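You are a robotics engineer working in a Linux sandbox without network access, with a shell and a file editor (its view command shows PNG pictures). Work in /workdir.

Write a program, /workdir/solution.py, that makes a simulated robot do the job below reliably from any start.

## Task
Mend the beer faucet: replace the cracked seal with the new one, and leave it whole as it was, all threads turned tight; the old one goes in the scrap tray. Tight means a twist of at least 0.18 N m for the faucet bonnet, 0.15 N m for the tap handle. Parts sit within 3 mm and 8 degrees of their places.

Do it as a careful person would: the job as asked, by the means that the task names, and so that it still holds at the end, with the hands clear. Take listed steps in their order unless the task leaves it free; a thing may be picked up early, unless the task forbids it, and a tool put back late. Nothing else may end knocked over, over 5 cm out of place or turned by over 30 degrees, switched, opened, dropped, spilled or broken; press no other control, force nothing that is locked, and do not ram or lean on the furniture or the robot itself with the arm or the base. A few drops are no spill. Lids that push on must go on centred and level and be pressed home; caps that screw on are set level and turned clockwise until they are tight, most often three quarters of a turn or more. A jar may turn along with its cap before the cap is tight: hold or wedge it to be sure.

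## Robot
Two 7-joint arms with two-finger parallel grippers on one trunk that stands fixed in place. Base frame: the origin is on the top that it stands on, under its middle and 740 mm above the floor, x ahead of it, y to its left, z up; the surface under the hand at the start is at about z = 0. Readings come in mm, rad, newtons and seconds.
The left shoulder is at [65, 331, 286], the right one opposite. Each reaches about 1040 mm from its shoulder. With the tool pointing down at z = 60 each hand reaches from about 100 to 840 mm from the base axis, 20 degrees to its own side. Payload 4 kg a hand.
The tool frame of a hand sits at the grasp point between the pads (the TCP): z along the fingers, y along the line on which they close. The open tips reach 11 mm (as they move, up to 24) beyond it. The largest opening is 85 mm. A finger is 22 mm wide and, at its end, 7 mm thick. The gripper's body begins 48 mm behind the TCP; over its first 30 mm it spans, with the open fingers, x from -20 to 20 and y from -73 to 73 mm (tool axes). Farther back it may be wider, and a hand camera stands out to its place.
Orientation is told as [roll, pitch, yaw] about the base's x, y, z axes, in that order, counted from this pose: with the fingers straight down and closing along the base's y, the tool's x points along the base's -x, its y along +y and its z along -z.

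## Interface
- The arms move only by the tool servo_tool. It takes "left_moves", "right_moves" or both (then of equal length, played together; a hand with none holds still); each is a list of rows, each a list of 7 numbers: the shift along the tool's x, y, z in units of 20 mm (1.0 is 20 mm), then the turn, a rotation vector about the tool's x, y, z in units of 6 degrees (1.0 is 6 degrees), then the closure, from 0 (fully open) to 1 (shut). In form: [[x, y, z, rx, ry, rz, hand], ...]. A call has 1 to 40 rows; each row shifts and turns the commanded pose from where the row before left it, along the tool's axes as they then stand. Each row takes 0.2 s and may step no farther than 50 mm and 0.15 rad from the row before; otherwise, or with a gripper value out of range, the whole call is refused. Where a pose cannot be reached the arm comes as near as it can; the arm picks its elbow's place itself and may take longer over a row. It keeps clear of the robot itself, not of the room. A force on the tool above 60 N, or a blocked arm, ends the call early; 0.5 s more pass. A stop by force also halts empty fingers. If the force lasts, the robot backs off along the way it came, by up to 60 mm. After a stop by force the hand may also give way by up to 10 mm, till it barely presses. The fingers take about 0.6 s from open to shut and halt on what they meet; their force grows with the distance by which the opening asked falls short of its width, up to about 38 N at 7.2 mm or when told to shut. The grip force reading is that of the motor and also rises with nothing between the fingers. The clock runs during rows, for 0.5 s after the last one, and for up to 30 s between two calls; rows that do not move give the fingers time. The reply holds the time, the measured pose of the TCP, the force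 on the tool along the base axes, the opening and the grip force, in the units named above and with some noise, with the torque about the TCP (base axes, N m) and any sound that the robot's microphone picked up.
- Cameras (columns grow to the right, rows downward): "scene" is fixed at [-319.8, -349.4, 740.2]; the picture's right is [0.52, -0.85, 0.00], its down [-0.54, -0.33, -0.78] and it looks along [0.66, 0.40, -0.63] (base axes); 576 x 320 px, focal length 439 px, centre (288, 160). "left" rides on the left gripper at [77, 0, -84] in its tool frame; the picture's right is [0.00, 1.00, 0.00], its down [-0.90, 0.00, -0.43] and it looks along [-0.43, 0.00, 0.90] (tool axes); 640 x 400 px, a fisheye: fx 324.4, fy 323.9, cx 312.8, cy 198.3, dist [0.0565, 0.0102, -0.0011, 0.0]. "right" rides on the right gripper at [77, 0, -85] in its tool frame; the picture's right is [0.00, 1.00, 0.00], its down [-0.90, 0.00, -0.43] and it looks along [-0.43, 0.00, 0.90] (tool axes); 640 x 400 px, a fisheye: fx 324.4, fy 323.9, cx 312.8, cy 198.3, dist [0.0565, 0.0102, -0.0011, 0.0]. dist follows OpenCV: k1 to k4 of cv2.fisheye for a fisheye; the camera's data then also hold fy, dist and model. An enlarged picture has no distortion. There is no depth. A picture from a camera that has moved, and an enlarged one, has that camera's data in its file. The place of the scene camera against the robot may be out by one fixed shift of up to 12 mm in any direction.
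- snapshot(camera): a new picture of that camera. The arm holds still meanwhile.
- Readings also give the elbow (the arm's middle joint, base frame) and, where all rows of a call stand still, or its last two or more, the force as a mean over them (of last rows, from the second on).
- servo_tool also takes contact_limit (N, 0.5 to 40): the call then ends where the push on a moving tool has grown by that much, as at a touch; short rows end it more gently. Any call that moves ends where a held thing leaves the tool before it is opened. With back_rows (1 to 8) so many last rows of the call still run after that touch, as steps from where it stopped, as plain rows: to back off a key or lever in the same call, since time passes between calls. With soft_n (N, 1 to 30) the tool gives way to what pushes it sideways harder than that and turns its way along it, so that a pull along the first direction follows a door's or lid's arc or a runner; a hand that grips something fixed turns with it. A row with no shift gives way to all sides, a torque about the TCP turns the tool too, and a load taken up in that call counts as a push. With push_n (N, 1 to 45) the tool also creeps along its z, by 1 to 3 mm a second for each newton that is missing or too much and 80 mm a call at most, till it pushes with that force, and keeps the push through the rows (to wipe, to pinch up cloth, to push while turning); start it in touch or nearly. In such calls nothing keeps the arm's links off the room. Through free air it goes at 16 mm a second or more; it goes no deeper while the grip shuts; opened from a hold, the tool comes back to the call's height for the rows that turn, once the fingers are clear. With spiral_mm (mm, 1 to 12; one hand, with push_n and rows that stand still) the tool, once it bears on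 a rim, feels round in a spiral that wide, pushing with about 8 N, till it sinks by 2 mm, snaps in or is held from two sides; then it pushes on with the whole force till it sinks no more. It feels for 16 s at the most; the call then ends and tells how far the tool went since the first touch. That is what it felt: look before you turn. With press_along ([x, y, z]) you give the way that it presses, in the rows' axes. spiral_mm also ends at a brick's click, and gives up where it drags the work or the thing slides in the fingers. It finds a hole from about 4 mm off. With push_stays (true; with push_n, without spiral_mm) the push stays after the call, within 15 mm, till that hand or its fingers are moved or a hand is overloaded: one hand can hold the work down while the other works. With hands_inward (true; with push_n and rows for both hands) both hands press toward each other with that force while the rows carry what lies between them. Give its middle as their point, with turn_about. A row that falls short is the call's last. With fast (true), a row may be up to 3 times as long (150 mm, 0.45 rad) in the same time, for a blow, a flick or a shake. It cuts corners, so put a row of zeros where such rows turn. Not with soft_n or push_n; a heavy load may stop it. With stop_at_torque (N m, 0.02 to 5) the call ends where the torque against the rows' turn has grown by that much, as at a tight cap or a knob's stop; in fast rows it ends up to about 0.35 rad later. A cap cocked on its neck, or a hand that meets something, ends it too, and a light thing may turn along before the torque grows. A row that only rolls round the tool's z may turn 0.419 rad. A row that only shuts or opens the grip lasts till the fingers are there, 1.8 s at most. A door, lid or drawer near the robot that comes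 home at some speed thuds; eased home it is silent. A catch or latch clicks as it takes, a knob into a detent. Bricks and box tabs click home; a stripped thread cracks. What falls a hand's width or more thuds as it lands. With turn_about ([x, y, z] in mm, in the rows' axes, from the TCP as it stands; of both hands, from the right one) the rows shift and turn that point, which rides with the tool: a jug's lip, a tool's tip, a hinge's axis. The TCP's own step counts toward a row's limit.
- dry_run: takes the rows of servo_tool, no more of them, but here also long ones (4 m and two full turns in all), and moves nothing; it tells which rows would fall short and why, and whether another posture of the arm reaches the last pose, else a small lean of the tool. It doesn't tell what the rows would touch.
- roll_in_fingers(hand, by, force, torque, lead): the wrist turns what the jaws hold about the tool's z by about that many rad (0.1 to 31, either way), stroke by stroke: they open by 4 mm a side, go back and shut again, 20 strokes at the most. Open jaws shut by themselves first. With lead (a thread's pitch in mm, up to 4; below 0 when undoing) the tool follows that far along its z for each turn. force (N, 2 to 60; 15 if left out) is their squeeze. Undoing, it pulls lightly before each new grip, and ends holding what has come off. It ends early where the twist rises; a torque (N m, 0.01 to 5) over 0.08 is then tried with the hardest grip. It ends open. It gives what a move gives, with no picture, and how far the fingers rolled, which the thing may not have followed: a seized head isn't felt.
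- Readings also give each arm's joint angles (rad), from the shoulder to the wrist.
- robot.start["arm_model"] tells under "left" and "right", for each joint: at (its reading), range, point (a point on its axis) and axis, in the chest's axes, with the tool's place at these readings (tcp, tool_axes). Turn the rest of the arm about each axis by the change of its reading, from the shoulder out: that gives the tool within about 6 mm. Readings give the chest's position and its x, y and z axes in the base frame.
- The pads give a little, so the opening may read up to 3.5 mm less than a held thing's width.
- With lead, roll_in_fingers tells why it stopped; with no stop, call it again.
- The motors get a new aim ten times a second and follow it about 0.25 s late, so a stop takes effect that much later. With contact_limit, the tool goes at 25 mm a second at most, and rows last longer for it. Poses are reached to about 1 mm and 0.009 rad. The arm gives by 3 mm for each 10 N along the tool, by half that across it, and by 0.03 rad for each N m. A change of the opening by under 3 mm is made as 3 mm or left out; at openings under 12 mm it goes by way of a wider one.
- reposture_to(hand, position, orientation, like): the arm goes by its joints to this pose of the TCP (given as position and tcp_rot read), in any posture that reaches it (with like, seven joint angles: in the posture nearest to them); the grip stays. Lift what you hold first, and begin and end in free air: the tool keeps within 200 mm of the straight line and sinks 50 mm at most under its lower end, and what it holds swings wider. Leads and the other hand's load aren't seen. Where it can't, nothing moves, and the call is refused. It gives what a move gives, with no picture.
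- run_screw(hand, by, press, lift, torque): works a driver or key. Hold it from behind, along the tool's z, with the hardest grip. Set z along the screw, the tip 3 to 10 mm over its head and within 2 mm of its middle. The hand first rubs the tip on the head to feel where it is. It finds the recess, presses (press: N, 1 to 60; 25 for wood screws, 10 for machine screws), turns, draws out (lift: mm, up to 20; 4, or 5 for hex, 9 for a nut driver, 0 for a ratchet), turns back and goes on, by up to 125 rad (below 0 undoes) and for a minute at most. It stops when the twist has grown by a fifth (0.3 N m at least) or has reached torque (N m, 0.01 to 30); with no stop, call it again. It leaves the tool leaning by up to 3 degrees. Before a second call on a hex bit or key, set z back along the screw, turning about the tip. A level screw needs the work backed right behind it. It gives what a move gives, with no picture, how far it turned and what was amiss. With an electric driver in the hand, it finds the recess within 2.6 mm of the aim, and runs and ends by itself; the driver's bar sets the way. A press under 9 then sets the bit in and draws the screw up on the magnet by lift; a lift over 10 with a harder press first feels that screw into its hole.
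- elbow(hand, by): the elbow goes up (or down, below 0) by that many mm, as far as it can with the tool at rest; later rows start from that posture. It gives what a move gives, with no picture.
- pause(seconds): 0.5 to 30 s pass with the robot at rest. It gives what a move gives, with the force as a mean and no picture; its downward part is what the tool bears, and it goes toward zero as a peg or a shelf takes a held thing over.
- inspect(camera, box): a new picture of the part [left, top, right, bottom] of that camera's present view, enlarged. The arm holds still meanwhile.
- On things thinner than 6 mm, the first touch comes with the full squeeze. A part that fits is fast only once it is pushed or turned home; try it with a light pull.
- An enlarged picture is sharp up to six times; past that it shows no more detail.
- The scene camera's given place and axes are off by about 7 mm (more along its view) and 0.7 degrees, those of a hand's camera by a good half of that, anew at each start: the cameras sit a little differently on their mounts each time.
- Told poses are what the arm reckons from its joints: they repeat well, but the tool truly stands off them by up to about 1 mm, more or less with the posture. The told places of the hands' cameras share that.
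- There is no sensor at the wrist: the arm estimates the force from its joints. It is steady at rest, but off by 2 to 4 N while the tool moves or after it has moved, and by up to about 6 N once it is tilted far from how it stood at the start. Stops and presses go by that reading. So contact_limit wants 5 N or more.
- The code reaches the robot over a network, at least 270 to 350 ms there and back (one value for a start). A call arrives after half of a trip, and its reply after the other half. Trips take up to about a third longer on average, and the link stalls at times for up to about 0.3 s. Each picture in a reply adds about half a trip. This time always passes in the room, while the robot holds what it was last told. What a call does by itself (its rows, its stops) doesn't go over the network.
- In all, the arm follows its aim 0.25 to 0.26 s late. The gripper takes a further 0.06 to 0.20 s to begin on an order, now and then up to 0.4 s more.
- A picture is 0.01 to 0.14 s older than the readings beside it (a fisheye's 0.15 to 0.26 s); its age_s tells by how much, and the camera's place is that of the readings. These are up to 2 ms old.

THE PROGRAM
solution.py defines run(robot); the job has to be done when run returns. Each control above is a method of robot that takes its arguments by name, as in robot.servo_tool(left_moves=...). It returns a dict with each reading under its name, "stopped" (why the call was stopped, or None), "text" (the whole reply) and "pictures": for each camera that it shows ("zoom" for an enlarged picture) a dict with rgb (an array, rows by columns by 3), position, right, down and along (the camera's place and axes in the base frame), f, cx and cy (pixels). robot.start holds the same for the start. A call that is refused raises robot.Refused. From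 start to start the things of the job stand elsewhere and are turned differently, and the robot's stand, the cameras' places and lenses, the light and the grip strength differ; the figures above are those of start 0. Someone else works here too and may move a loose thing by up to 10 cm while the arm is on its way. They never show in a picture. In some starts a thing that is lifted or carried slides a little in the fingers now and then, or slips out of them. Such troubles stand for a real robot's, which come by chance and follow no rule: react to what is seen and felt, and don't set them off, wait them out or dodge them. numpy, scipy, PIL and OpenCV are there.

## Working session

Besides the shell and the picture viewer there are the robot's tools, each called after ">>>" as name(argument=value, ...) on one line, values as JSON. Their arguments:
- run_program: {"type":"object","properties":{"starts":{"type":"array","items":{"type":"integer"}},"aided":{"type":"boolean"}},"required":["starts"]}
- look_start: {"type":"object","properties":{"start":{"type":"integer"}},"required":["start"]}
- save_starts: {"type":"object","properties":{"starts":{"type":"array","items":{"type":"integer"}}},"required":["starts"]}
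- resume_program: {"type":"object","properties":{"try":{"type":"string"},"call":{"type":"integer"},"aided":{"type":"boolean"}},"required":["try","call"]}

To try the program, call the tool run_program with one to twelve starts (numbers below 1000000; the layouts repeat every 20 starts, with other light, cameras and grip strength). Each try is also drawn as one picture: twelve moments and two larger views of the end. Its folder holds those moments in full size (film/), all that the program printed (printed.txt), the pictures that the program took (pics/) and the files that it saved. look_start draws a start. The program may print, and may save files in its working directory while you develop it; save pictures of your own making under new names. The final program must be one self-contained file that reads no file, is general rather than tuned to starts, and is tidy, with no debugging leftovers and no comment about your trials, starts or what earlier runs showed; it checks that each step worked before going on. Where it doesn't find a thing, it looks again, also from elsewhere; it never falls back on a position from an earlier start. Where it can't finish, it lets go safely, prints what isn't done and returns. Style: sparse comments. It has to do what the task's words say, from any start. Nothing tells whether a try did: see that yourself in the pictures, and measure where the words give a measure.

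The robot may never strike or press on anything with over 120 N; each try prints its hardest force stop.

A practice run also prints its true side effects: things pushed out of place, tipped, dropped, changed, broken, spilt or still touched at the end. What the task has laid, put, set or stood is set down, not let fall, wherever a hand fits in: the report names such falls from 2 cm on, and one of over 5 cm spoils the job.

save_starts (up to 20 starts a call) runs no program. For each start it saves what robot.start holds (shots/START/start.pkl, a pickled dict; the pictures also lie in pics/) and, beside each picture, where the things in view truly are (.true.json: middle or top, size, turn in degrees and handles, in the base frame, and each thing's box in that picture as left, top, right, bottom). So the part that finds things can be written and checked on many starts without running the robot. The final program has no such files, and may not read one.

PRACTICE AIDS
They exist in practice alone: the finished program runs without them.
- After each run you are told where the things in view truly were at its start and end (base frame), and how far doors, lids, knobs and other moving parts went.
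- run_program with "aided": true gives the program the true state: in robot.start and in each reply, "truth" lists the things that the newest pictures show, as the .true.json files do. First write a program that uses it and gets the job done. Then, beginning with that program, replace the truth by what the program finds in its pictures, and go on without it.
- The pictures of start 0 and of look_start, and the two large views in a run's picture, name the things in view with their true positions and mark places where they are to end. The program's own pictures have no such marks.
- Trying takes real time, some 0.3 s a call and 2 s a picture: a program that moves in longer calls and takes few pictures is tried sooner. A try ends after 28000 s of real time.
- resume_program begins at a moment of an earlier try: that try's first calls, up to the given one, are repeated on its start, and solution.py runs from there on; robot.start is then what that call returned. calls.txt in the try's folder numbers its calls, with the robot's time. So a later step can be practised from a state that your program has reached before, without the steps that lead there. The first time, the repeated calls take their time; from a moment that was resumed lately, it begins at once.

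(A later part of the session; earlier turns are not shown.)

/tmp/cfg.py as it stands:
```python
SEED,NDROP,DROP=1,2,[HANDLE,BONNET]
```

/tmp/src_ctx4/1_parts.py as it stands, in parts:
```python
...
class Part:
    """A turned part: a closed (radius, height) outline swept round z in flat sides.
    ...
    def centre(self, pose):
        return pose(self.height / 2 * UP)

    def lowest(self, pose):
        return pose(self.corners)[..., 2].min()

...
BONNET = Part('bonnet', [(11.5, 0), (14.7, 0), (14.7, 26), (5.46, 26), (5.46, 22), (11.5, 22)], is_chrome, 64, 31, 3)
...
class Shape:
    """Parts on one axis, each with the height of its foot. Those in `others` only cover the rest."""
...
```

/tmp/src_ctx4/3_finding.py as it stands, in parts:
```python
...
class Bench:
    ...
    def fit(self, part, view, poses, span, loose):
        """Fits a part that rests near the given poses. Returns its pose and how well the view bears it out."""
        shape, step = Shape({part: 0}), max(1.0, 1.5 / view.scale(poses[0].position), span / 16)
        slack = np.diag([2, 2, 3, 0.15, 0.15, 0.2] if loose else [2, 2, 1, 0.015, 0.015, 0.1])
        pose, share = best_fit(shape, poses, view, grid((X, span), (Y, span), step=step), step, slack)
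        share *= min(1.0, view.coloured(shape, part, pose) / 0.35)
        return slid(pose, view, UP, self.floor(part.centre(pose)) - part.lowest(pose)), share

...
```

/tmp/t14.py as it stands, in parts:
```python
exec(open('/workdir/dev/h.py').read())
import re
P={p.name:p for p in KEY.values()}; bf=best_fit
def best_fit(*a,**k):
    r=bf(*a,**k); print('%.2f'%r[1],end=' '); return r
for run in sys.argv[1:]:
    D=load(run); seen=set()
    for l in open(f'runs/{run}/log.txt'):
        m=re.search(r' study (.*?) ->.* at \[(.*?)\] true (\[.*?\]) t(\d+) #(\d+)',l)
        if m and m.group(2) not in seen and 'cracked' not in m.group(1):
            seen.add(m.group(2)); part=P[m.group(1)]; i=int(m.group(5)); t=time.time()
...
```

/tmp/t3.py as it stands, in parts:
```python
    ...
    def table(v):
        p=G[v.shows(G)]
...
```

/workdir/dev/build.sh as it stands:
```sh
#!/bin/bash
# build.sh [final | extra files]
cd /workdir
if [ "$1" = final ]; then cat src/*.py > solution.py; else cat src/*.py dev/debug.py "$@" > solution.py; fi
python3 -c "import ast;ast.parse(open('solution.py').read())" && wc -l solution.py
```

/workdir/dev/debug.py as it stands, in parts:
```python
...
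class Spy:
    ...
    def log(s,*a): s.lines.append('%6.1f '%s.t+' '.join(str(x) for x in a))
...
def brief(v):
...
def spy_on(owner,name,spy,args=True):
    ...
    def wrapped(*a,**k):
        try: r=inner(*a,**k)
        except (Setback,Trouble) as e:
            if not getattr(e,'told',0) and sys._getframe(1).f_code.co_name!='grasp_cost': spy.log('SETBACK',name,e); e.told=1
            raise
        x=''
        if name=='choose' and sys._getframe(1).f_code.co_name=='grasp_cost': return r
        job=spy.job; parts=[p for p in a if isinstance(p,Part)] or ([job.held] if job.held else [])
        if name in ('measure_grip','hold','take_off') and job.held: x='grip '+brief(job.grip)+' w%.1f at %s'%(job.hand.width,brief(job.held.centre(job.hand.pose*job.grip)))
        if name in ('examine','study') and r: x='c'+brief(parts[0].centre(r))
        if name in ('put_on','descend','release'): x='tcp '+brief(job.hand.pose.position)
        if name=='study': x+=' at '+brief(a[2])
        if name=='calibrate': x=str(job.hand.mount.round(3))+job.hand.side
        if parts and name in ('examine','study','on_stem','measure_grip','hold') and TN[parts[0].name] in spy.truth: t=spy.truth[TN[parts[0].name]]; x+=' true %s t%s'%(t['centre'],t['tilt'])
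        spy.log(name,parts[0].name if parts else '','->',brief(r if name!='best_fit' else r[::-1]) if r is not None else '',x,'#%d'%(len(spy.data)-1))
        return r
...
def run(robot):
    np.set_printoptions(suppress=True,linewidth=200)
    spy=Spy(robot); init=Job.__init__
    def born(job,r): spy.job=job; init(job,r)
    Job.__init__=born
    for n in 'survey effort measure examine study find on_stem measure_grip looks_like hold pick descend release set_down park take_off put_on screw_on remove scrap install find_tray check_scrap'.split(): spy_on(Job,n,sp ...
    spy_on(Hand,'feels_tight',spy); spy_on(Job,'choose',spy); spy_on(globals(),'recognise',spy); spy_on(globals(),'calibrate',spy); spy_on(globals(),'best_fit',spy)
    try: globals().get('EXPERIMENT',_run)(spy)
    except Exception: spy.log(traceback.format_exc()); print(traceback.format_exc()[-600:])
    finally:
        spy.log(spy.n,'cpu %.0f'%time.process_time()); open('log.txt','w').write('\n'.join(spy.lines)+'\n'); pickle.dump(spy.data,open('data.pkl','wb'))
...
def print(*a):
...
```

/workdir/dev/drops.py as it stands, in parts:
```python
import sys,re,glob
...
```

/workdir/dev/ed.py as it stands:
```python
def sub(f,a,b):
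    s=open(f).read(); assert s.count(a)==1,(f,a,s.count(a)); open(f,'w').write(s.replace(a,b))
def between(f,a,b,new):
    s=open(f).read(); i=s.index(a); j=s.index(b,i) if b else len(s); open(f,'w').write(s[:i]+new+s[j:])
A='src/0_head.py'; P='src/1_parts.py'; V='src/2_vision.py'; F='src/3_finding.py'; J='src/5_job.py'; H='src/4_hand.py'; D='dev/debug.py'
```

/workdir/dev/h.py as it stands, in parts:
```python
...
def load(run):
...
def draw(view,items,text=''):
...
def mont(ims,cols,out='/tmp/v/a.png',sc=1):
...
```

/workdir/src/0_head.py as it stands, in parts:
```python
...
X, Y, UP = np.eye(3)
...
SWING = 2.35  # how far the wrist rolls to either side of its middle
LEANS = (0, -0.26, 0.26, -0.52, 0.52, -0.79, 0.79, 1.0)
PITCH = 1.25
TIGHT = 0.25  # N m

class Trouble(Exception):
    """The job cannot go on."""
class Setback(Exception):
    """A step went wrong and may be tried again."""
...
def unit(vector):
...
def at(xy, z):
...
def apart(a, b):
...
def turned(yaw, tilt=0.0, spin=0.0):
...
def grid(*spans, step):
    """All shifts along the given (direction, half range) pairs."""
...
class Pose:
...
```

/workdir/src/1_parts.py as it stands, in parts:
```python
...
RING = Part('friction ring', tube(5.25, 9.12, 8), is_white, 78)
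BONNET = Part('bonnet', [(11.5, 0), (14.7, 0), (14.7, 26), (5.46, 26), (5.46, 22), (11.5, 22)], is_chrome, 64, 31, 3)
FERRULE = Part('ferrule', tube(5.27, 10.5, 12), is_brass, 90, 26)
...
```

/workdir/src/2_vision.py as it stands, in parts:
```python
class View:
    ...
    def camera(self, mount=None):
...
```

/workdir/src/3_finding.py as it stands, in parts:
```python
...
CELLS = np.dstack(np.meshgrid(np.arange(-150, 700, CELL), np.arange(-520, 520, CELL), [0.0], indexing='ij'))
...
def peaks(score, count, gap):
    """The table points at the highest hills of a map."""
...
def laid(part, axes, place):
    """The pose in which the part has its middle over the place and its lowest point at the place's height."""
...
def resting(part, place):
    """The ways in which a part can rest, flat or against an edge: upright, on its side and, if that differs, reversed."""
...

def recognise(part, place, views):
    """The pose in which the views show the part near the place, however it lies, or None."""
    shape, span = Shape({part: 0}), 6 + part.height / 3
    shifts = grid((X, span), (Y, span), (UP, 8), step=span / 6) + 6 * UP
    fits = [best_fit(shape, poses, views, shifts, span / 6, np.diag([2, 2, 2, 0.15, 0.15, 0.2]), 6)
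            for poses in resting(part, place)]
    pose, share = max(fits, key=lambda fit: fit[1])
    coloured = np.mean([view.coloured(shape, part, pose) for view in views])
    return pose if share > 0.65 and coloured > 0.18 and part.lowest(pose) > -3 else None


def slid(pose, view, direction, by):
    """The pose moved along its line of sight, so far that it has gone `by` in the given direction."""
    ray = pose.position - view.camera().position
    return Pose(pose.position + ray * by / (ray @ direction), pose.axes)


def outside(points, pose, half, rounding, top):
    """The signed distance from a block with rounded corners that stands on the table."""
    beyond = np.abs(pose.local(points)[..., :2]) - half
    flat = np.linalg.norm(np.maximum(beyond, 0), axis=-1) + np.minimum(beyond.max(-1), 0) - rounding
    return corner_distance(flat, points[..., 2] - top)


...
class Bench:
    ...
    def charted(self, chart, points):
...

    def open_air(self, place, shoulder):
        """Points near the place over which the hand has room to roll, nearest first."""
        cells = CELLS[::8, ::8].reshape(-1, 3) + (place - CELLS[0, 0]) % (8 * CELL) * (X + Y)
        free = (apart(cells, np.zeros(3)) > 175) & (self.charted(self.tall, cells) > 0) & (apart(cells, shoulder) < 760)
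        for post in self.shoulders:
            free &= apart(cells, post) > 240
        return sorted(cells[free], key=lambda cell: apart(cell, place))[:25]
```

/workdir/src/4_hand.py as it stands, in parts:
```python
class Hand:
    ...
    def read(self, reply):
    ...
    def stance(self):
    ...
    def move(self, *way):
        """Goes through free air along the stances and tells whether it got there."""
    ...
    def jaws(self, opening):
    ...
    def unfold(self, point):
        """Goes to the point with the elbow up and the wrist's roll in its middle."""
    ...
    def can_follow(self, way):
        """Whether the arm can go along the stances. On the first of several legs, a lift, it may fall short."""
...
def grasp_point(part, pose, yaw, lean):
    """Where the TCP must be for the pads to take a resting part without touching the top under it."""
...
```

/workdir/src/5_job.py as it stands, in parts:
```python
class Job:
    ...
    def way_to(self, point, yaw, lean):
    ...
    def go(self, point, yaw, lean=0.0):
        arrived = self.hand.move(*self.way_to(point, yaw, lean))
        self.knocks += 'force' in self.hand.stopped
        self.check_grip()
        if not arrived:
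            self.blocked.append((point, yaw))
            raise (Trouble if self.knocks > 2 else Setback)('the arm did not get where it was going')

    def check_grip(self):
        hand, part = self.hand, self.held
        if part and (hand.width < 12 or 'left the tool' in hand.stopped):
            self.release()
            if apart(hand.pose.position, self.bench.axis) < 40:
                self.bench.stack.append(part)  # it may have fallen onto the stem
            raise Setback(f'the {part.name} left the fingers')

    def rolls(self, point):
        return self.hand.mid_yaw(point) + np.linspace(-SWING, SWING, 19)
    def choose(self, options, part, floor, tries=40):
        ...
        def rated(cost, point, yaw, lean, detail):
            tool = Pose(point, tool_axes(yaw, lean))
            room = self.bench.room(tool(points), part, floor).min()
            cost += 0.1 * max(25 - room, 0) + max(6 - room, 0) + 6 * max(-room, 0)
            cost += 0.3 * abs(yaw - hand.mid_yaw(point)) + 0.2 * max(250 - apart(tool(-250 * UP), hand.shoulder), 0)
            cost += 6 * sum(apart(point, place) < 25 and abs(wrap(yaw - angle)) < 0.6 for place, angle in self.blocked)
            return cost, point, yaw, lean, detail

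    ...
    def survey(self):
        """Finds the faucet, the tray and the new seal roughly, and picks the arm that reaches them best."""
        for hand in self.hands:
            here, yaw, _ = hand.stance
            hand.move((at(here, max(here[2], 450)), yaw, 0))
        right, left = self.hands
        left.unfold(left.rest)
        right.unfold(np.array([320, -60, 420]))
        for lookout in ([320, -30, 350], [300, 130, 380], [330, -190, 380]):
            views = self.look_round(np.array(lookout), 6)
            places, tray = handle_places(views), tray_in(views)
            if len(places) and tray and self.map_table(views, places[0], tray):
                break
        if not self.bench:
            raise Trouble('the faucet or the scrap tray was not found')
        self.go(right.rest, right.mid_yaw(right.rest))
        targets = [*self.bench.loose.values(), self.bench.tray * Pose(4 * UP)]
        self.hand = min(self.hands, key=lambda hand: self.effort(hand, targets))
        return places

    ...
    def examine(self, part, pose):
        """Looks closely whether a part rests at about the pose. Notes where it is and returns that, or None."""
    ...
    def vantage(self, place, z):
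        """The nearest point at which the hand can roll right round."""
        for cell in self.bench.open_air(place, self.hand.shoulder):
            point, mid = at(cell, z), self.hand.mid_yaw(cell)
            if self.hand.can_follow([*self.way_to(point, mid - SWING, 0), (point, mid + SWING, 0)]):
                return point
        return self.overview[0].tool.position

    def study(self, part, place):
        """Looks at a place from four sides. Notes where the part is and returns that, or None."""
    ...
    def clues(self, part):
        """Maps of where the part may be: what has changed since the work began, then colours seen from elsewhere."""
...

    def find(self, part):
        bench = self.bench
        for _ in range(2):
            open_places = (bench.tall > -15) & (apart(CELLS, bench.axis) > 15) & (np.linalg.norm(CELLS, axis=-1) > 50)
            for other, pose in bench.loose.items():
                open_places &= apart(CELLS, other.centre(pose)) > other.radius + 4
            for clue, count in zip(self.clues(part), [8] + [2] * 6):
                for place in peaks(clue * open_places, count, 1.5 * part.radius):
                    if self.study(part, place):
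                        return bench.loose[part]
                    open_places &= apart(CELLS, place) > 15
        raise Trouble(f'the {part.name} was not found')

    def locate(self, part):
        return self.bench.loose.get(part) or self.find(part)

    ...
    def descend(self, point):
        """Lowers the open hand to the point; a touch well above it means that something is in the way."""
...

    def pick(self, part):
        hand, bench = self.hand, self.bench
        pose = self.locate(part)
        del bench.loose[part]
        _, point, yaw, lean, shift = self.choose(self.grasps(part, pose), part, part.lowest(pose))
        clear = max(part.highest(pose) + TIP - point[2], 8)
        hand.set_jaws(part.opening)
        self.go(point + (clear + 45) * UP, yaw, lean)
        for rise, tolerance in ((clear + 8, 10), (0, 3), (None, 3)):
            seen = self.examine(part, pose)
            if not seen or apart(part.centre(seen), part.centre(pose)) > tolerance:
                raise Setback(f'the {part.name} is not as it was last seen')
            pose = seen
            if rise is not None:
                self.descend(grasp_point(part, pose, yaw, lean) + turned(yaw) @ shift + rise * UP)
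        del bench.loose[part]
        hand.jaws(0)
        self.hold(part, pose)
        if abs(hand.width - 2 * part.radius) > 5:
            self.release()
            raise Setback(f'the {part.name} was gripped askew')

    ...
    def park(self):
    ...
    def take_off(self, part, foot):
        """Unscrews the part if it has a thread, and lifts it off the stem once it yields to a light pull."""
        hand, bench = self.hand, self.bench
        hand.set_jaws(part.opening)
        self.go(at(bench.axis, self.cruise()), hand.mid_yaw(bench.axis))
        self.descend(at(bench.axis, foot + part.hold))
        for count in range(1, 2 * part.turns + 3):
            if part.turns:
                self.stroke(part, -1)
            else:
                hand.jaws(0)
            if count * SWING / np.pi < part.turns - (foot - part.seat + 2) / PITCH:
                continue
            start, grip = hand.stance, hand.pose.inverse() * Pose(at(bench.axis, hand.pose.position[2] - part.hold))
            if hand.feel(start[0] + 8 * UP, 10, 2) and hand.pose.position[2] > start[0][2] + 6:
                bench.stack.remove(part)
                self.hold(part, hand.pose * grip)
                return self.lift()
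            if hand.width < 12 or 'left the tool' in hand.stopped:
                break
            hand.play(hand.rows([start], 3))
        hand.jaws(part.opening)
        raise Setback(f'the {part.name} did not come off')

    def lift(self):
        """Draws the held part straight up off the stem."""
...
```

```bash
cd /workdir && python3 - <<'E'
exec(open('dev/ed.py').read())
between(F,"def recognise(","def outside(",'''def recognise(part, place, views):
    """The pose in which the views show the part near the place, however it lies, or None."""
    shape, span, slack = Shape({part: 0}), 6 + part.height / 3, np.diag([2, 2, 2, 0.15, 0.15, 0.2])
    coarse = grid((X, span), (Y, span), (UP, 8), step=span / 6) + 6 * UP
    fine = grid((X, span / 4), (Y, span / 4), (UP, span / 4), step=span / 20)
    rough = [best_fit(shape, poses, views, coarse, span / 6, slack, 6)[0] for poses in resting(part, place)]
    pose, share = max((best_fit(shape, [pose], views, fine, span / 20, slack) for pose in rough), key=lambda fit: fit[1])
    coloured = np.mean([view.coloured(shape, part, pose) for view in views])
    return pose if share > 0.67 and coloured > 0.18 and part.lowest(pose) > -3 else None


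def slid(pose, view, direction, by):
    """The pose moved `by` in the direction: along its line of sight, unless that runs nearly across the direction."""
    ray = unit(pose.position - view.camera().position)
    steep = ray @ direction
    shift = ray * by * steep / (0.9 * steep ** 2 + 0.1)
    return Pose(pose.position + shift + (by - shift @ direction) * direction, pose.axes)


''')
sub(F,"        free = (apart(cells, np.zeros(3)) > 175) & (self.charted(self.tall, cells) > 0) & (apart(cells, shoulder) < 760)\n","        free = (cells[:, 0] > 110) & (apart(cells, np.zeros(3)) > 175) & (apart(cells, shoulder) < 740)\n        free &= self.charted(self.tall, cells) > 0\n")
sub(J,'''            self.blocked.append((point, yaw))
            raise (Trouble if self.knocks > 2 else Setback)('the arm did not get where it was going')
''','''            self.blocked.append((point, yaw))
            self.straighten()
            raise (Trouble if self.knocks > 2 else Setback)('the arm did not get where it was going')

    def straighten(self):
        """Brings the arm back into its usual posture, high over the table."""
        here, yaw, lean = self.hand.stance
        self.hand.move((at(here, max(here[2], HOME[2])), yaw, lean))
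        if self.hand.pose.position[2] < HOME[2] - 80:
            self.hand.move((HOME, yaw, lean))
        self.hand.unfold(HOME)
''')
sub(A,"PITCH = 1.25\n","HOME = np.array([320.0, 0.0, 420.0])\nPITCH = 1.25\n")
sub(J,"right.unfold(np.array([320, -60, 420]))","right.unfold(HOME - 60 * Y)")
sub(J,"            if self.hand.can_follow([*self.way_to(point, mid - SWING, 0), (point, mid + SWING, 0)]):","            way = [*self.way_to(point, mid - SWING, 0), (point, mid + SWING, 0)]\n            if all(apart(point, other) > 20 for other, _ in self.blocked) and self.hand.can_follow(way):")
between(J,"        for rise, tolerance in","        del bench.loose[part]\n        hand.jaws(0)",'''        for rise, tolerance in ((clear + 8, 10), (0, 4)):
            pose = self.confirm(part, pose, tolerance)
            self.descend(grasp_point(part, pose, yaw, lean) + turned(yaw) @ shift + rise * UP)
        if lean > -0.4:  # otherwise the camera is now too low
            pose = self.confirm(part, pose, 4)
''')
sub(J,'''    def pick(self, part):''','''    def confirm(self, part, pose, tolerance):
        seen = self.examine(part, pose)
        if not seen or apart(part.centre(seen), part.centre(pose)) > tolerance:
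            raise Setback(f'the {part.name} is not as it was last seen')
        return seen

    def pick(self, part):''')
sub(J,'''            self.lift()
            raise Setback(f'the {part.name} did not go onto the stem')''','''            self.lift()
            self.park()
            raise Setback(f'the {part.name} did not go onto the stem')''')
sub(D,"        if name in ('measure_grip','hold'","        if name=='straighten': x=brief(job.hand.pose)\n        if name in ('measure_grip','hold'")
sub(D,"'survey effort","'straighten survey effort")
E
python3 /tmp/t14.py 020_start2 020_start4 | grep -v "None.*264"; dev/build.sh dev/exp_drop.py /tmp/cfg.py
```

```text
0.99 0.36 1.00 0.42 020_start2 friction ring (array([390.89, -38.85,   4.62]), 1) [390.0, -40.0, 4.0] 0 3s
0.44 0.84 0.75 0.39 0.44 0.85 0.74 0.39 020_start2 bonnet (array([309.2 , 131.24,  17.43]), 105) [308.0, 130.0, 17.0] 106 11s
0.26 0.51 0.90 0.33 0.29 0.57 0.90 0.33 020_start2 handle (array([297.71,  99.7 ,  18.  ]), 90) [297.0, 99.0, 17.0] 89 9s
0.28 0.57 0.66 0.22 0.29 0.56 0.78 0.28 020_start2 handle (array([297.56,  99.74,  17.33]), 89) [297.0, 99.0, 17.0] 89 9s
0.25 0.98 0.61 0.31 0.27 0.99 0.63 0.31 020_start2 handle (array([356.48, 197.64,  12.05]), 89) [356.0, 196.0, 13.0] 89 8s
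0.96 0.36 0.33 0.40 0.96 0.40 0.35 0.37 020_start4 handle (array([ 233.25, -114.41,   39.18]), 0) [234.0, -114.0, 39.0] 0 8s
0.34 0.58 0.51 0.33 0.40 0.82 0.73 0.33 020_start4 bonnet (array([ 263.65, -303.42,   14.06]), 90) [264.0, -304.0, 15.0] 90 9s
1447 solution.py
```

```bash
cd /workdir && dev/build.sh dev/exp_drop.py /tmp/cfg.py
```

```text
1447 solution.py
```

>>> run_program(starts=[2,8,4,13,10], aided=true)

```text
start 2: the program ran to its end; ended at 980 s after 532 calls; force stops 0; side effects: none; picture: runs/021_start2/film.png
truly, at the start (base frame, mm): new seal middle [403.0, 67.0, 5.0], turned 86.0 degrees; brass ferrule middle [340.0, 77.0, 96.0], turned -180.0 degrees; faucet bonnet middle [340.0, 77.0, 77.0], turned -180.0 degrees; tap handle middle [340.0, 77.0, 136.0], turned -180.0 degrees; scrap top [506.0, 88.0, 4.0], turned -153.0 degrees; faucet leaflet middle [424.0, -208.0, 133.0], turned -172.0 degrees; scrap tray middle [506.0, 88.0, 11.0], turned -153.0 degrees; peg block middle [150.0, 30.0, 12.0], turned -180.0 degrees; long brown tile middle [655.0, -28.0, 6.0], turned -180.0 degrees; short white tile middle [625.0, 105.0, 6.0], turned -90.0 degrees; short black tile middle [670.0, 30.0, 6.0], turned -180.0 degrees
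truly, at the end (base frame, mm): brass ferrule middle [339.0, 77.0, 96.0], turned 52.0 degrees; faucet bonnet middle [340.0, 77.0, 77.0], turned 107.0 degrees; tap handle middle [340.0, 77.0, 136.0], turned -81.0 degrees; cracked seal middle [505.0, 88.0, 9.0], turned 159.0 degrees; scrap top [506.0, 88.0, 4.0], turned -153.0 degrees; wiring chart middle [370.0, -506.0, 133.0], turned 0.0 degrees
The faucet is mended.

start 8: the program ran to its end; ended at 603 s after 289 calls; force stops 0; side effects: none; picture: runs/021_start8/film.png
truly, at the start (base frame, mm): new seal middle [43.0, -111.0, 5.0], turned 61.0 degrees; brass ferrule middle [173.0, -10.0, 96.0], turned -90.0 degrees; faucet bonnet middle [173.0, -10.0, 77.0], turned -90.0 degrees; tap handle middle [173.0, -10.0, 136.0], turned -90.0 degrees; scrap top [209.0, 174.0, 4.0], turned -102.0 degrees; faucet leaflet middle [484.0, -82.0, 133.0], turned -88.0 degrees; long brown tile middle [278.0, 305.0, 6.0], turned -90.0 degrees; peg block middle [220.0, -200.0, 12.0], turned -90.0 degrees; scrap tray middle [209.0, 174.0, 11.0], turned -102.0 degrees; short black tile middle [220.0, 320.0, 6.0], turned -90.0 degrees
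truly, at the end (base frame, mm): new seal middle [43.0, -111.0, 5.0], turned 61.0 degrees; friction ring middle [307.0, -11.0, 4.0], turned -38.0 degrees; brass ferrule middle [124.0, -120.0, 6.0], turned 130.0 degrees; faucet bonnet middle [196.0, -10.0, 76.0], turned 106.0 degrees; tap handle middle [229.0, -117.0, 34.0], turned -72.0 degrees; cracked seal middle [172.0, -10.0, 74.0], turned -86.0 degrees; scrap top [209.0, 174.0, 4.0], turned -102.0 degrees; mosaic sample middle [399.0, 590.0, 77.0], turned -90.0 degrees
Stopped: too many tries failed. Not done: put the cracked seal in the scrap tray; fit the new seal; fit the fr

start 4: the program ran to its end; ended at 948 s after 495 calls; force stops 0; side effects: none; picture: runs/021_start4/film.png
truly, at the start (base frame, mm): new seal middle [51.0, -183.0, 5.0], turned 143.0 degrees; brass ferrule middle [223.0, -160.0, 96.0], turned -90.0 degrees; faucet bonnet middle [223.0, -160.0, 77.0], turned -90.0 degrees; tap handle middle [223.0, -160.0, 136.0], turned -90.0 degrees; scrap top [130.0, -40.0, 4.0], turned -65.0 degrees; faucet leaflet middle [517.0, -121.0, 133.0], turned -94.0 degrees; long brown tile middle [328.0, 155.0, 6.0], turned -90.0 degrees; peg block middle [270.0, -350.0, 12.0], turned -90.0 degrees; wiring chart middle [806.0, -130.0, 133.0], turned 90.0 degrees; short black tile middle [270.0, 170.0, 6.0], turned -90.0 degrees
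truly, at the end (base frame, mm): new seal middle [223.0, -160.0, 74.0], turned -138.0 degrees; friction ring middle [224.0, -160.0, 82.0], turned -92.0 degrees; brass ferrule middle [268.0, -49.0, 6.0], turned 141.0 degrees; faucet bonnet middle [129.0, -241.0, 13.0], turned -46.0 degrees; tap handle middle [383.0, -11.0, 13.0], turned 130.0 degrees; cracked seal middle [132.0, -43.0, 9.0], turned 1.0 degrees; scrap top [130.0, -40.0, 4.0], turned -65.0 degrees; mosaic sample middle [449.0, 440.0, 77.0], turned -90.0 degrees
Stopped: too many tries failed. Not done: fit the bonnet; fit the ferrule; fit the handle; check that the crac

start 13: the program ran to its end; ended at 763 s after 326 calls; force stops 0; side effects: none; picture: runs/021_start13/film.png
truly, at the start (base frame, mm): new seal middle [209.0, -57.0, 5.0], turned 42.0 degrees; brass ferrule middle [340.0, 77.0, 96.0], turned 180.0 degrees; faucet bonnet middle [340.0, 77.0, 77.0], turned 180.0 degrees; tap handle middle [340.0, 77.0, 136.0], turned -180.0 degrees; scrap top [464.0, -17.0, 4.0], turned -178.0 degrees; faucet leaflet middle [380.0, -199.0, 133.0], turned 179.0 degrees; scrap tray middle [464.0, -17.0, 11.0], turned -178.0 degrees; long brown tile middle [655.0, -28.0, 6.0], turned -180.0 degrees
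truly, at the end (base frame, mm): new seal middle [341.0, 77.0, 73.0], turned -40.0 degrees; brass ferrule middle [340.0, 77.0, 96.0], turned 53.0 degrees; faucet bonnet middle [340.0, 77.0, 77.0], turned -169.0 degrees; tap handle middle [340.0, 77.0, 136.0], turned -142.0 degrees; cracked seal middle [463.0, -14.0, 9.0], turned -155.0 degrees; scrap top [464.0, -17.0, 4.0], turned -178.0 degrees; wiring chart middle [370.0, -506.0, 133.0], turned 0.0 degrees
The faucet is mended.

start 10: the program ran to its end; ended at 873 s after 438 calls; force stops 0; side effects: none; picture: runs/021_start10/film.png
truly, at the start (base frame, mm): new seal middle [328.0, 16.0, 5.0], turned -10.0 degrees; brass ferrule middle [223.0, 40.0, 96.0], turned -90.0 degrees; faucet bonnet middle [223.0, 40.0, 77.0], turned -90.0 degrees; tap handle middle [223.0, 40.0, 136.0], turned -90.0 degrees; scrap top [283.0, 171.0, 4.0], turned -108.0 degrees; faucet leaflet middle [530.0, 103.0, 133.0], turned -92.0 degrees; peg block middle [270.0, -150.0, 12.0], turned -90.0 degrees; long brown tile middle [328.0, 355.0, 6.0], turned -90.0 degrees; mosaic sample middle [449.0, 640.0, 77.0], turned -90.0 degrees; square black tile middle [305.0, 455.0, 6.0], turned -90.0 degrees; short black tile middle [270.0, 370.0, 6.0], turned -90.0 degrees; scrap tray middle [283.0, 171.0, 11.0], turned -108.0 degrees
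truly, at the end (base frame, mm): new seal middle [223.0, 39.0, 73.0], turned 63.0 degrees; brass ferrule middle [223.0, 41.0, 96.0], turned 134.0 degrees; faucet bonnet middle [223.0, 40.0, 77.0], turned -147.0 degrees; tap handle middle [223.0, 40.0, 136.0], turned 16.0 degrees; cracked seal middle [285.0, 168.0, 9.0], turned -166.0 degrees; scrap top [283.0, 170.0, 4.0], turned -107.0 degrees; mosaic sample middle [449.0, 640.0, 77.0], turned -90.0 degrees; square black tile middle [305.0, 455.0, 6.0], turned -90.0 degrees
The faucet is mended.
```

```bash
cd /workdir && cat > dev/sb.sh <<'E'
#!/bin/bash
for f in runs/$1*/log.txt; do echo "## $f"; grep "SETBACK\|DROP\|REFUSED\|Traceback" $f | awk '{t=$1; $1=""; if($0==p){n++}else{if(p)print t0,p,"x"n; p=$0;n=1;t0=t}} END{print t0,p,"x"n}' | sed 's/SETBACK //; s/ x1$//' | cut -c1-90 | head -${2:-9}; done
E
chmod +x dev/sb.sh; dev/sb.sh 021_start8 4;  dev/sb.sh 021_start4 9; python3 dev/lg.py 021_start8 270 400 8; python3 dev/lg.py 021_start4 560 700 16
```

```text
## runs/021_start8/log.txt
255.0  === DROP bonnet [212. -9. 165.]
256.5  set_down the bonnet left the fingers
467.7  on_stem the arm did not get where it was going
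509.9  descend something is in the way of the fingers x12
## runs/021_start4/log.txt
186.7  === DROP handle [ 240. -119. 189.]
188.2  set_down the handle left the fingers
454.3  === DROP bonnet [ 195. -176. 164.]
455.9  put_on the bonnet left the fingers
471.2  on_stem the bonnet is not on the stem
515.9  pick the bonnet is not as it was last seen x10
 288.9 study bonnet -> at [126. -103. 0.] true [200, -9, 81] t53 #36  0.27 0.19 0.16 0.28 
 311.0 study bonnet -> at [237. -130. 0.] true [200, -9, 81] t53 #40  0.23 0.20 0.28 0.19 
 333.5 study bonnet -> at [201. -4. 0.] true [200, -9, 81] t53 #44  0.33 0.42 0.51 0.30 
 354.8 study bonnet -> at [159. -1. 0.] true [200, -9, 81] t53 #48  0.28 0.41 0.39 0.28 
 376.7 study bonnet -> at [219. 311. 0.] true [200, -9, 81] t53 #52  0.23 0.48 0.49 0.19 
 398.0 study bonnet -> at [153. 272. 0.] true [200, -9, 81] t53 #56  0.25 0.46 0.39 0.20 
 562.8 descend -> tcp [135.3 -244. 59.5] #84   
 562.8 examine bonnet -> true [129, -241, 13] t180 #85  0.52 
 562.8 SETBACK pick the bonnet is not as it was last seen   
 594.1 study bonnet z[0.02 0.01 -1.]) c[129.4 -241.3 14.] at [129. -241. 0.] true [129, -241, 13] t180 #95  0.67 0.30 0.40 0.76 
 594.1 choose bonnet -> (32.26, [139.6 -245.6 26.8], -6.68, 0.79, [0. 0. 0.]) #95   
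 607.0 examine bonnet z[-0.01 0. -1.]) c[128.8 -241.5 13.7] true [129, -241, 13] t180 #96  0.67 
 610.7 descend -> tcp [135.4 -244.1 59.4] #96   
 610.7 examine bonnet -> true [129, -241, 13] t180 #97  0.54 
 610.7 SETBACK pick the bonnet is not as it was last seen   
 642.2 study bonnet z[0.01 -0. -1.]) c[129.6 -241.1 14.5] at [129. -241. 0.] true [129, -241, 13] t180 #107  0.69 0.34 0.38 0.75 
 642.2 choose bonnet -> (32.23, [139.8 -245.4 27.5], -6.68, 0.79, [0. 0. 0.]) #107   
 654.4 examine bonnet z[-0. 0. -1.]) c[128.9 -241.5 14.4] true [129, -241, 13] t180 #108  0.68 
 658.0 descend -> tcp [135.8 -244.4 59.6] #108   
 658.0 examine bonnet -> true [129, -241, 13] t180 #109  0.55 
 658.0 SETBACK pick the bonnet is not as it was last seen   
 689.5 study bonnet z[0.02 0.02 -1.]) c[129.7 -241.1 13.9] at [129. -241. 0.] true [129, -241, 13] t180 #119  0.69 0.36 0.37 0.75 
```

```bash
cd /workdir && python3 dev/lg.py 021_start8 400 512 9; cat > /tmp/t15.py <<'E'
exec(open('/workdir/dev/h.py').read())
S=Shape({BONNET:0}); D=load('021_start4'); ims=[]
for i in (95,96,97):
    v=D[i]['view']; p,s=best_fit(S,[laid(BONNET,turned(0,np.pi),np.array([129,-241.3,0.7]))],[v],grid((X,10),(Y,10),step=1),1,np.diag([2,2,1,.015,.015,.1])); ims.append(draw(v,[(S,p)],'%.2f'%s))
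D=load('021_start8'); ims+=[draw(D[i]['view'],[]) for i in (41,42,43)]
mont(ims,3,sc=0.6)
E
python3 /tmp/t15.py
```

```text
 418.9 study bonnet -> at [294. 518. 0.] true [200, -9, 81] t53 #60  0.02 0.26 0.16 0.03 
 440.5 study bonnet z[0.97 -0. -0.26]) c[144.2 519.7 20.1] at [162. 518. 0.] true [200, -9, 81] t53 #64  0.45 0.71 0.68 0.38 
 440.5 remove bonnet -> #64   
 467.7 straighten -> P([320.1 0.1 420.5] z[0. 0. -1.]) #64   
 467.7 SETBACK on_stem the arm did not get where it was going   
 471.1 on_stem friction ring -> 78 true [172, -11, 82] t0 #65  0.94 
 478.5 descend -> tcp [171. -9.8 104.6] #65   
 481.9 hold friction ring -> grip P([-1.3 0. 25.5] z[0. -0. -1.]) w18.4 at [171.4 -8.6 89.1] true [172, -10, 88] t4 #65   
 484.7 take_off friction ring -> grip P([-1.3 0. 25.5] z[0. -0. -1.]) w18.4 at [170.9 -8.9 136.2] #65   
```

View /tmp/v/a.png

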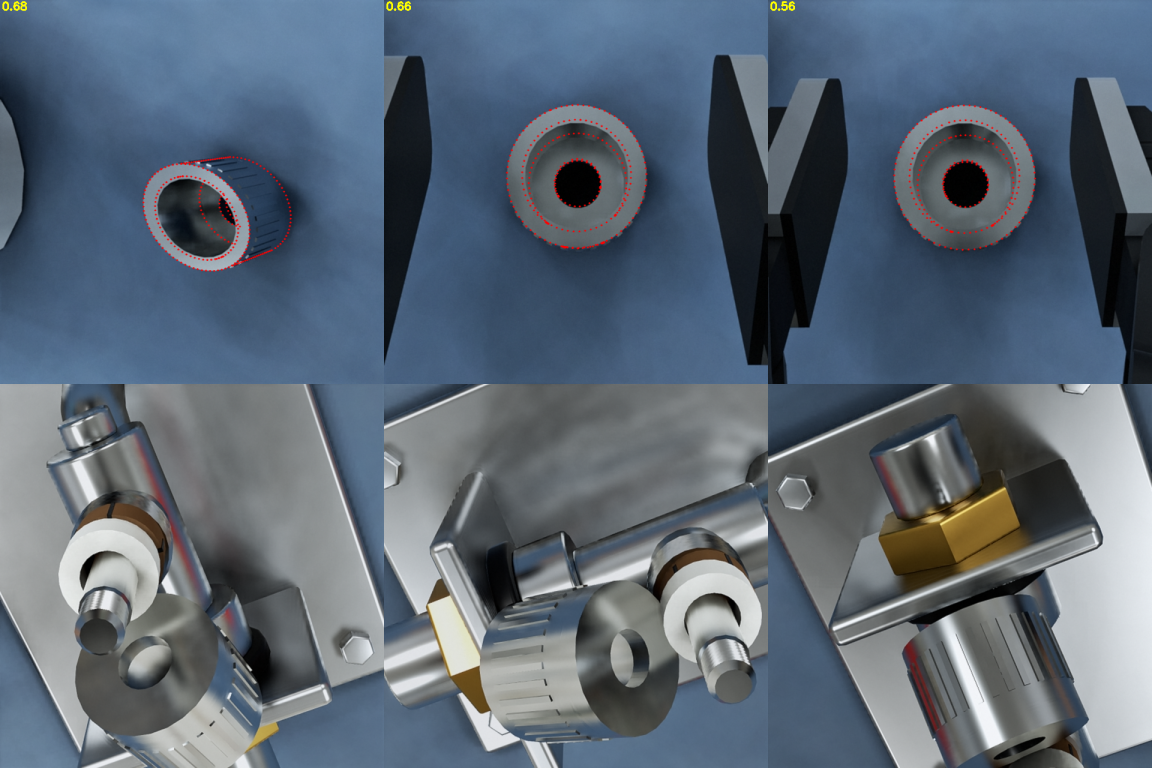

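```bash
cd /workdir && cat > /tmp/t15.py <<'E'
exec(open('/workdir/dev/h.py').read())
V=[]
for run,idx,c in (('021_start4',(93,95,96,97),[129,-241.3,0.7]),('019_start2',(68,69,70,71),[473,271.3,0.7]),('020_start13',(63,64),[378,183.3,0.7])):
    D=load(run); V+=[(D[i]['view'],np.array(c)) for i in idx]
for r,d in ((11.5,22),(11,22),(10.75,22),(10.5,22),(10.25,22),(10.5,20),(10.5,21),(10.5,23),(10.5,24)):
    B=Part('b',[(r,0),(14.7,0),(14.7,26),(5.46,26),(5.46,d),(r,d)],is_chrome,64); S=Shape({B:0})
    s=np.array([best_fit(S,[laid(B,turned(0,np.pi),c)],[v],grid((X,3),(Y,3),step=1),1,np.diag([2,2,1,.015,.015,.1]),1)[1] for v,c in V]); print(r,d,s,'%.3f'%s.mean())
E
python3 /tmp/t15.py
```

```text
11.5 22 [0.79 0.68 0.66 0.56 0.78 0.79 0.8  0.85 0.91 0.92] 0.774
11 22 [0.83 0.81 0.89 0.87 0.83 0.81 0.85 0.85 0.94 0.94] 0.863
10.75 22 [0.85 0.79 0.9  0.86 0.83 0.82 0.86 0.85 0.95 0.94] 0.865
10.5 22 [0.84 0.8  0.87 0.77 0.84 0.82 0.86 0.86 0.95 0.94] 0.853
10.25 22 [0.85 0.79 0.77 0.69 0.83 0.8  0.83 0.86 0.95 0.94] 0.832
10.5 20 [0.8  0.75 0.88 0.85 0.83 0.81 0.86 0.86 0.95 0.94] 0.854
10.5 21 [0.83 0.78 0.88 0.82 0.83 0.82 0.86 0.86 0.95 0.94] 0.857
10.5 23 [0.83 0.79 0.85 0.77 0.84 0.8  0.85 0.86 0.95 0.94] 0.848
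10.5 24 [0.83 0.78 0.85 0.78 0.83 0.8  0.84 0.86 0.95 0.94] 0.847
```

```bash
cd /workdir && python3 - <<'E'
exec(open('dev/ed.py').read())
sub(P,"[(11.5, 0), (14.7, 0), (14.7, 26), (5.46, 26), (5.46, 22), (11.5, 22)]","[(10.8, 0), (14.7, 0), (14.7, 26), (5.46, 26), (5.46, 22), (10.8, 22)]")
between(J,"    def find(self","    def locate",'''    def find(self, part):
        bench = self.bench
        for _ in range(2):
            open_places = bench.searchable()
            for clue, count in zip(self.clues(part), [8] + [2] * 6):
                for place in peaks(clue * open_places, count, 1.5 * part.radius):
                    if self.study(part, place):
                        return bench.loose[part]
                    open_places &= apart(CELLS, place) > 15
        raise Trouble(f'the {part.name} was not found')

''')
sub(F,"    def open_air(",'''    def searchable(self):
        """The cells where a lost part may lie."""
        near = apart(CELLS, self.axis)
        cells = (self.tall > -15) & (near > 15) & (near < 420) & (CELLS[..., 0] > -40) & (apart(CELLS, 0 * X) > 50)
        for part, pose in self.loose.items():
            cells &= apart(CELLS, part.centre(pose)) > part.radius + 4
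        return cells

    def open_air(''')
sub(J,'''        seen = self.examine(part, pose)
        if not seen or''','''        seen = self.examine(part, pose)
        if not seen:
            self.blocked.append((pose.position, self.hand.stance[1]))
        if not seen or''')
sub(J,"6 * sum(apart(point, place) < 25 and","6 * sum(apart(point, place) < 40 and")
E
echo "SEED,NDROP,DROP=2,2,[HANDLE,BONNET,FERRULE,RING,NEW_SEAL]" > /tmp/cfg.py; dev/build.sh dev/exp_drop.py /tmp/cfg.py
```

```text
1455 solution.py
```

>>> run_program(starts=[1,5,7,9,12,15], aided=true)

```text
start 1: the program ran to its end; ended at 724 s after 315 calls; force stops 0; side effects: none; picture: runs/022_start1/film.png
truly, at the start (base frame, mm): new seal middle [231.0, -106.0, 5.0], turned 13.0 degrees; brass ferrule middle [173.0, -10.0, 96.0], turned -90.0 degrees; faucet bonnet middle [173.0, -10.0, 77.0], turned -90.0 degrees; tap handle middle [173.0, -10.0, 136.0], turned -90.0 degrees; scrap top [116.0, 172.0, 4.0], turned -91.0 degrees; faucet leaflet middle [504.0, 54.0, 133.0], turned -86.0 degrees; long brown tile middle [278.0, 305.0, 6.0], turned -90.0 degrees
truly, at the end (base frame, mm): new seal middle [172.0, -11.0, 73.0], turned 4.0 degrees; brass ferrule middle [173.0, -10.0, 96.0], turned 138.0 degrees; faucet bonnet middle [173.0, -10.0, 77.0], turned -116.0 degrees; tap handle middle [173.0, -10.0, 136.0], turned -102.0 degrees; cracked seal middle [118.0, 170.0, 9.0], turned -150.0 degrees; scrap top [116.0, 172.0, 4.0], turned -91.0 degrees; mosaic sample middle [399.0, 590.0, 77.0], turned -90.0 degrees
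The faucet is mended.

start 5: the program ran to its end; ended at 762 s after 348 calls; force stops 0; side effects: none; picture: runs/022_start5/film.png
truly, at the start (base frame, mm): new seal middle [14.0, -157.0, 5.0], turned 169.0 degrees; brass ferrule middle [223.0, -160.0, 96.0], turned -90.0 degrees; faucet bonnet middle [223.0, -160.0, 77.0], turned -90.0 degrees; tap handle middle [223.0, -160.0, 136.0], turned -90.0 degrees; scrap top [116.0, -54.0, 4.0], turned -100.0 degrees; faucet leaflet middle [535.0, -113.0, 133.0], turned -101.0 degrees; peg block middle [270.0, -350.0, 12.0], turned -90.0 degrees
truly, at the end (base frame, mm): brass ferrule middle [223.0, -160.0, 96.0], turned 132.0 degrees; faucet bonnet middle [223.0, -160.0, 77.0], turned -109.0 degrees; tap handle middle [223.0, -160.0, 136.0], turned -76.0 degrees; cracked seal middle [118.0, -57.0, 9.0], turned -42.0 degrees; scrap top [116.0, -54.0, 4.0], turned -100.0 degrees; mosaic sample middle [449.0, 440.0, 77.0], turned -90.0 degrees; laying grid middle [235.0, 440.0, 8.0], turned -90.0 degrees
The faucet is mended.

start 7: the program ran to its end; ended at 925 s after 449 calls; force stops 0; side effects: none; picture: runs/022_start7/film.png
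truly, at the start (base frame, mm): new seal middle [307.0, -84.0, 5.0], turned -76.0 degrees; brass ferrule middle [340.0, 77.0, 96.0], turned 180.0 degrees; faucet bonnet middle [340.0, 77.0, 77.0], turned 180.0 degrees; tap handle middle [340.0, 77.0, 136.0], turned -180.0 degrees; scrap top [428.0, 190.0, 4.0], turned -167.0 degrees; faucet leaflet middle [477.0, -242.0, 133.0], turned 175.0 degrees; scrap tray middle [428.0, 190.0, 11.0], turned -167.0 degrees
truly, at the end (base frame, mm): new seal middle [339.0, 77.0, 73.0], turned -81.0 degrees; brass ferrule middle [321.0, 101.0, 15.0], turned 25.0 degrees; faucet bonnet middle [340.0, 77.0, 77.0], turned -70.0 degrees; tap handle middle [458.0, 56.0, 34.0], turned -152.0 degrees; cracked seal middle [430.0, 186.0, 9.0], turned -139.0 degrees; scrap top [428.0, 190.0, 4.0], turned -167.0 degrees; wiring chart middle [370.0, -506.0, 133.0], turned 0.0 degrees
Stopped: too many tries failed. Not done: fit the ferrule; fit the handle; check that the cracked seal is stil

start 9: the program ran to its end; ended at 805 s after 449 calls; force stops 0; side effects: none; picture: runs/022_start9/film.png
truly, at the start (base frame, mm): new seal middle [253.0, -86.0, 5.0], turned 114.0 degrees; faucet bonnet middle [223.0, 40.0, 77.0], turned -90.0 degrees; tap handle middle [223.0, 40.0, 136.0], turned -90.0 degrees; scrap top [123.0, 86.0, 4.0], turned -112.0 degrees; faucet leaflet middle [521.0, 23.0, 133.0], turned -91.0 degrees; long brown tile middle [328.0, 355.0, 6.0], turned -90.0 degrees; short white tile middle [195.0, 325.0, 6.0], turned 0.0 degrees; short black tile middle [270.0, 370.0, 6.0], turned -90.0 degrees
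truly, at the end (base frame, mm): new seal middle [223.0, 39.0, 74.0], turned 98.0 degrees; friction ring middle [46.0, -38.0, 9.0], turned -26.0 degrees; brass ferrule middle [357.0, 40.0, 6.0], turned -153.0 degrees; faucet bonnet middle [310.0, 144.0, 13.0], turned -14.0 degrees; tap handle middle [241.0, 159.0, 34.0], turned -68.0 degrees; scrap top [123.0, 86.0, 4.0], turned -112.0 degrees; mosaic sample middle [449.0, 640.0, 77.0], turned -90.0 degrees; square black tile middle [305.0, 455.0, 6.0], turned -90.0 degrees
Stopped: too many tries failed. Not done: fit the friction ring; fit the bonnet; fit the ferrule; fit the hand

start 12: the program ran to its end; ended at 1244 s after 666 calls; force stops 0; side effects: none; picture: runs/022_start12/film.png
truly, at the start (base frame, mm): new seal middle [177.0, 66.0, 5.0], turned -51.0 degrees; brass ferrule middle [173.0, -10.0, 96.0], turned -90.0 degrees; faucet bonnet middle [173.0, -10.0, 77.0], turned -90.0 degrees; tap handle middle [173.0, -10.0, 136.0], turned -90.0 degrees; scrap top [218.0, 163.0, 4.0], turned -84.0 degrees; faucet leaflet middle [468.0, 102.0, 133.0], turned -81.0 degrees; scrap tray middle [218.0, 163.0, 11.0], turned -84.0 degrees; long brown tile middle [278.0, 305.0, 6.0], turned -90.0 degrees; short black tile middle [220.0, 320.0, 6.0], turned -90.0 degrees; short white tile middle [145.0, 275.0, 6.0], turned 0.0 degrees
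truly, at the end (base frame, mm): new seal middle [173.0, -9.0, 73.0], turned -99.0 degrees; brass ferrule middle [173.0, -9.0, 96.0], turned 138.0 degrees; faucet bonnet middle [173.0, -10.0, 77.0], turned -108.0 degrees; tap handle middle [242.0, 186.0, 17.0], turned 7.0 degrees; cracked seal middle [210.0, 165.0, 9.0], turned -145.0 degrees; scrap top [220.0, 165.0, 4.0], turned -83.0 degrees; mosaic sample middle [399.0, 590.0, 77.0], turned -90.0 degrees
Stopped: too many tries failed. Not done: fit the handle; check that the cracked seal is still in the tray.

start 15: the program ran to its end; ended at 872 s after 405 calls; force stops 0; side effects: none; picture: runs/022_start15/film.png
truly, at the start (base frame, mm): new seal middle [335.0, 227.0, 5.0], turned -66.0 degrees; brass ferrule middle [340.0, 77.0, 96.0], turned 180.0 degrees; faucet bonnet middle [340.0, 77.0, 77.0], turned 180.0 degrees; tap handle middle [340.0, 77.0, 136.0], turned -180.0 degrees; scrap top [470.0, -14.0, 4.0], turned -165.0 degrees; faucet leaflet middle [369.0, -230.0, 133.0], turned 168.0 degrees; scrap tray middle [470.0, -14.0, 11.0], turned -165.0 degrees
truly, at the end (base frame, mm): new seal middle [340.0, 77.0, 73.0], turned -119.0 degrees; brass ferrule middle [341.0, 76.0, 96.0], turned 46.0 degrees; faucet bonnet middle [340.0, 77.0, 77.0], turned 159.0 degrees; tap handle middle [340.0, 77.0, 136.0], turned -162.0 degrees; cracked seal middle [468.0, -10.0, 9.0], turned -139.0 degrees; scrap top [470.0, -14.0, 4.0], turned -165.0 degrees; wiring chart middle [370.0, -506.0, 133.0], turned 0.0 degrees
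The faucet is mended.
```

```bash
cd /workdir; dev/sb.sh 022_start7 8; dev/sb.sh 022_start9 8; dev/sb.sh 022_start12 9; for s in 7 9 12; do grep " study \| choose " runs/022_start$s/log.txt | tail -2 | cut -c1-190; done
```

```text
## runs/022_start7/log.txt
287.9  set_down the friction ring left the fingers
440.1  === DROP bonnet [322. 162. 165.]
441.5  put_on the bonnet left the fingers
524.1  put_on the bonnet had to be gripped anew
646.2  === DROP ferrule [312. 106. 159.]
647.6  put_on the ferrule left the fingers
694.7  descend something is in the way of the fingers x3
736.9  pick the arm did not get where it was going
## runs/022_start9/log.txt
288.9  === DROP friction ring [238. 23. 157.]
290.3  set_down the friction ring left the fingers
304.5  on_stem the friction ring is not on the stem
415.9  choose the place of the friction ring is out of reach x12
## runs/022_start12/log.txt
212.2  === DROP ferrule [188. -10. 158.]
213.7  set_down the ferrule left the fingers
228.2  on_stem the ferrule is not on the stem
568.5  put_on the ferrule had to be gripped anew
617.6  === DROP handle [169. -4. 189.]
619.0  put_on the handle left the fingers
632.7  on_stem the handle is not on the stem
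704.1  pick the handle is not as it was last seen x3
881.9  study the arm did not get where it was going
 886.7 choose ferrule -> (117.11, [316.8 114.3  30.1], -4.29, 0.79, [5. 0. 0.])  #125
 902.4 choose ferrule -> (128.90, [317.  110.2  30.1], -1.14, -0.79, [0. 0. 0.])  #127
 793.7 study friction ring -> P([ 43.8 -42.4   8.2] z[ 0.44  0.9  -0.  ]) c[ 45.6 -38.8   8.2] at [ 48. -40.   0.] true [46.0, -38.0, 9.0] t90 #165
 793.7 SETBACK choose the place of the friction ring is out of reach
1186.8 choose handle -> (30.80, [248.8 166.3  32.6], -1.34, 1.00, [0.  0.  8.5])  #196
1239.4 SETBACK study the arm did not get where it was going
```

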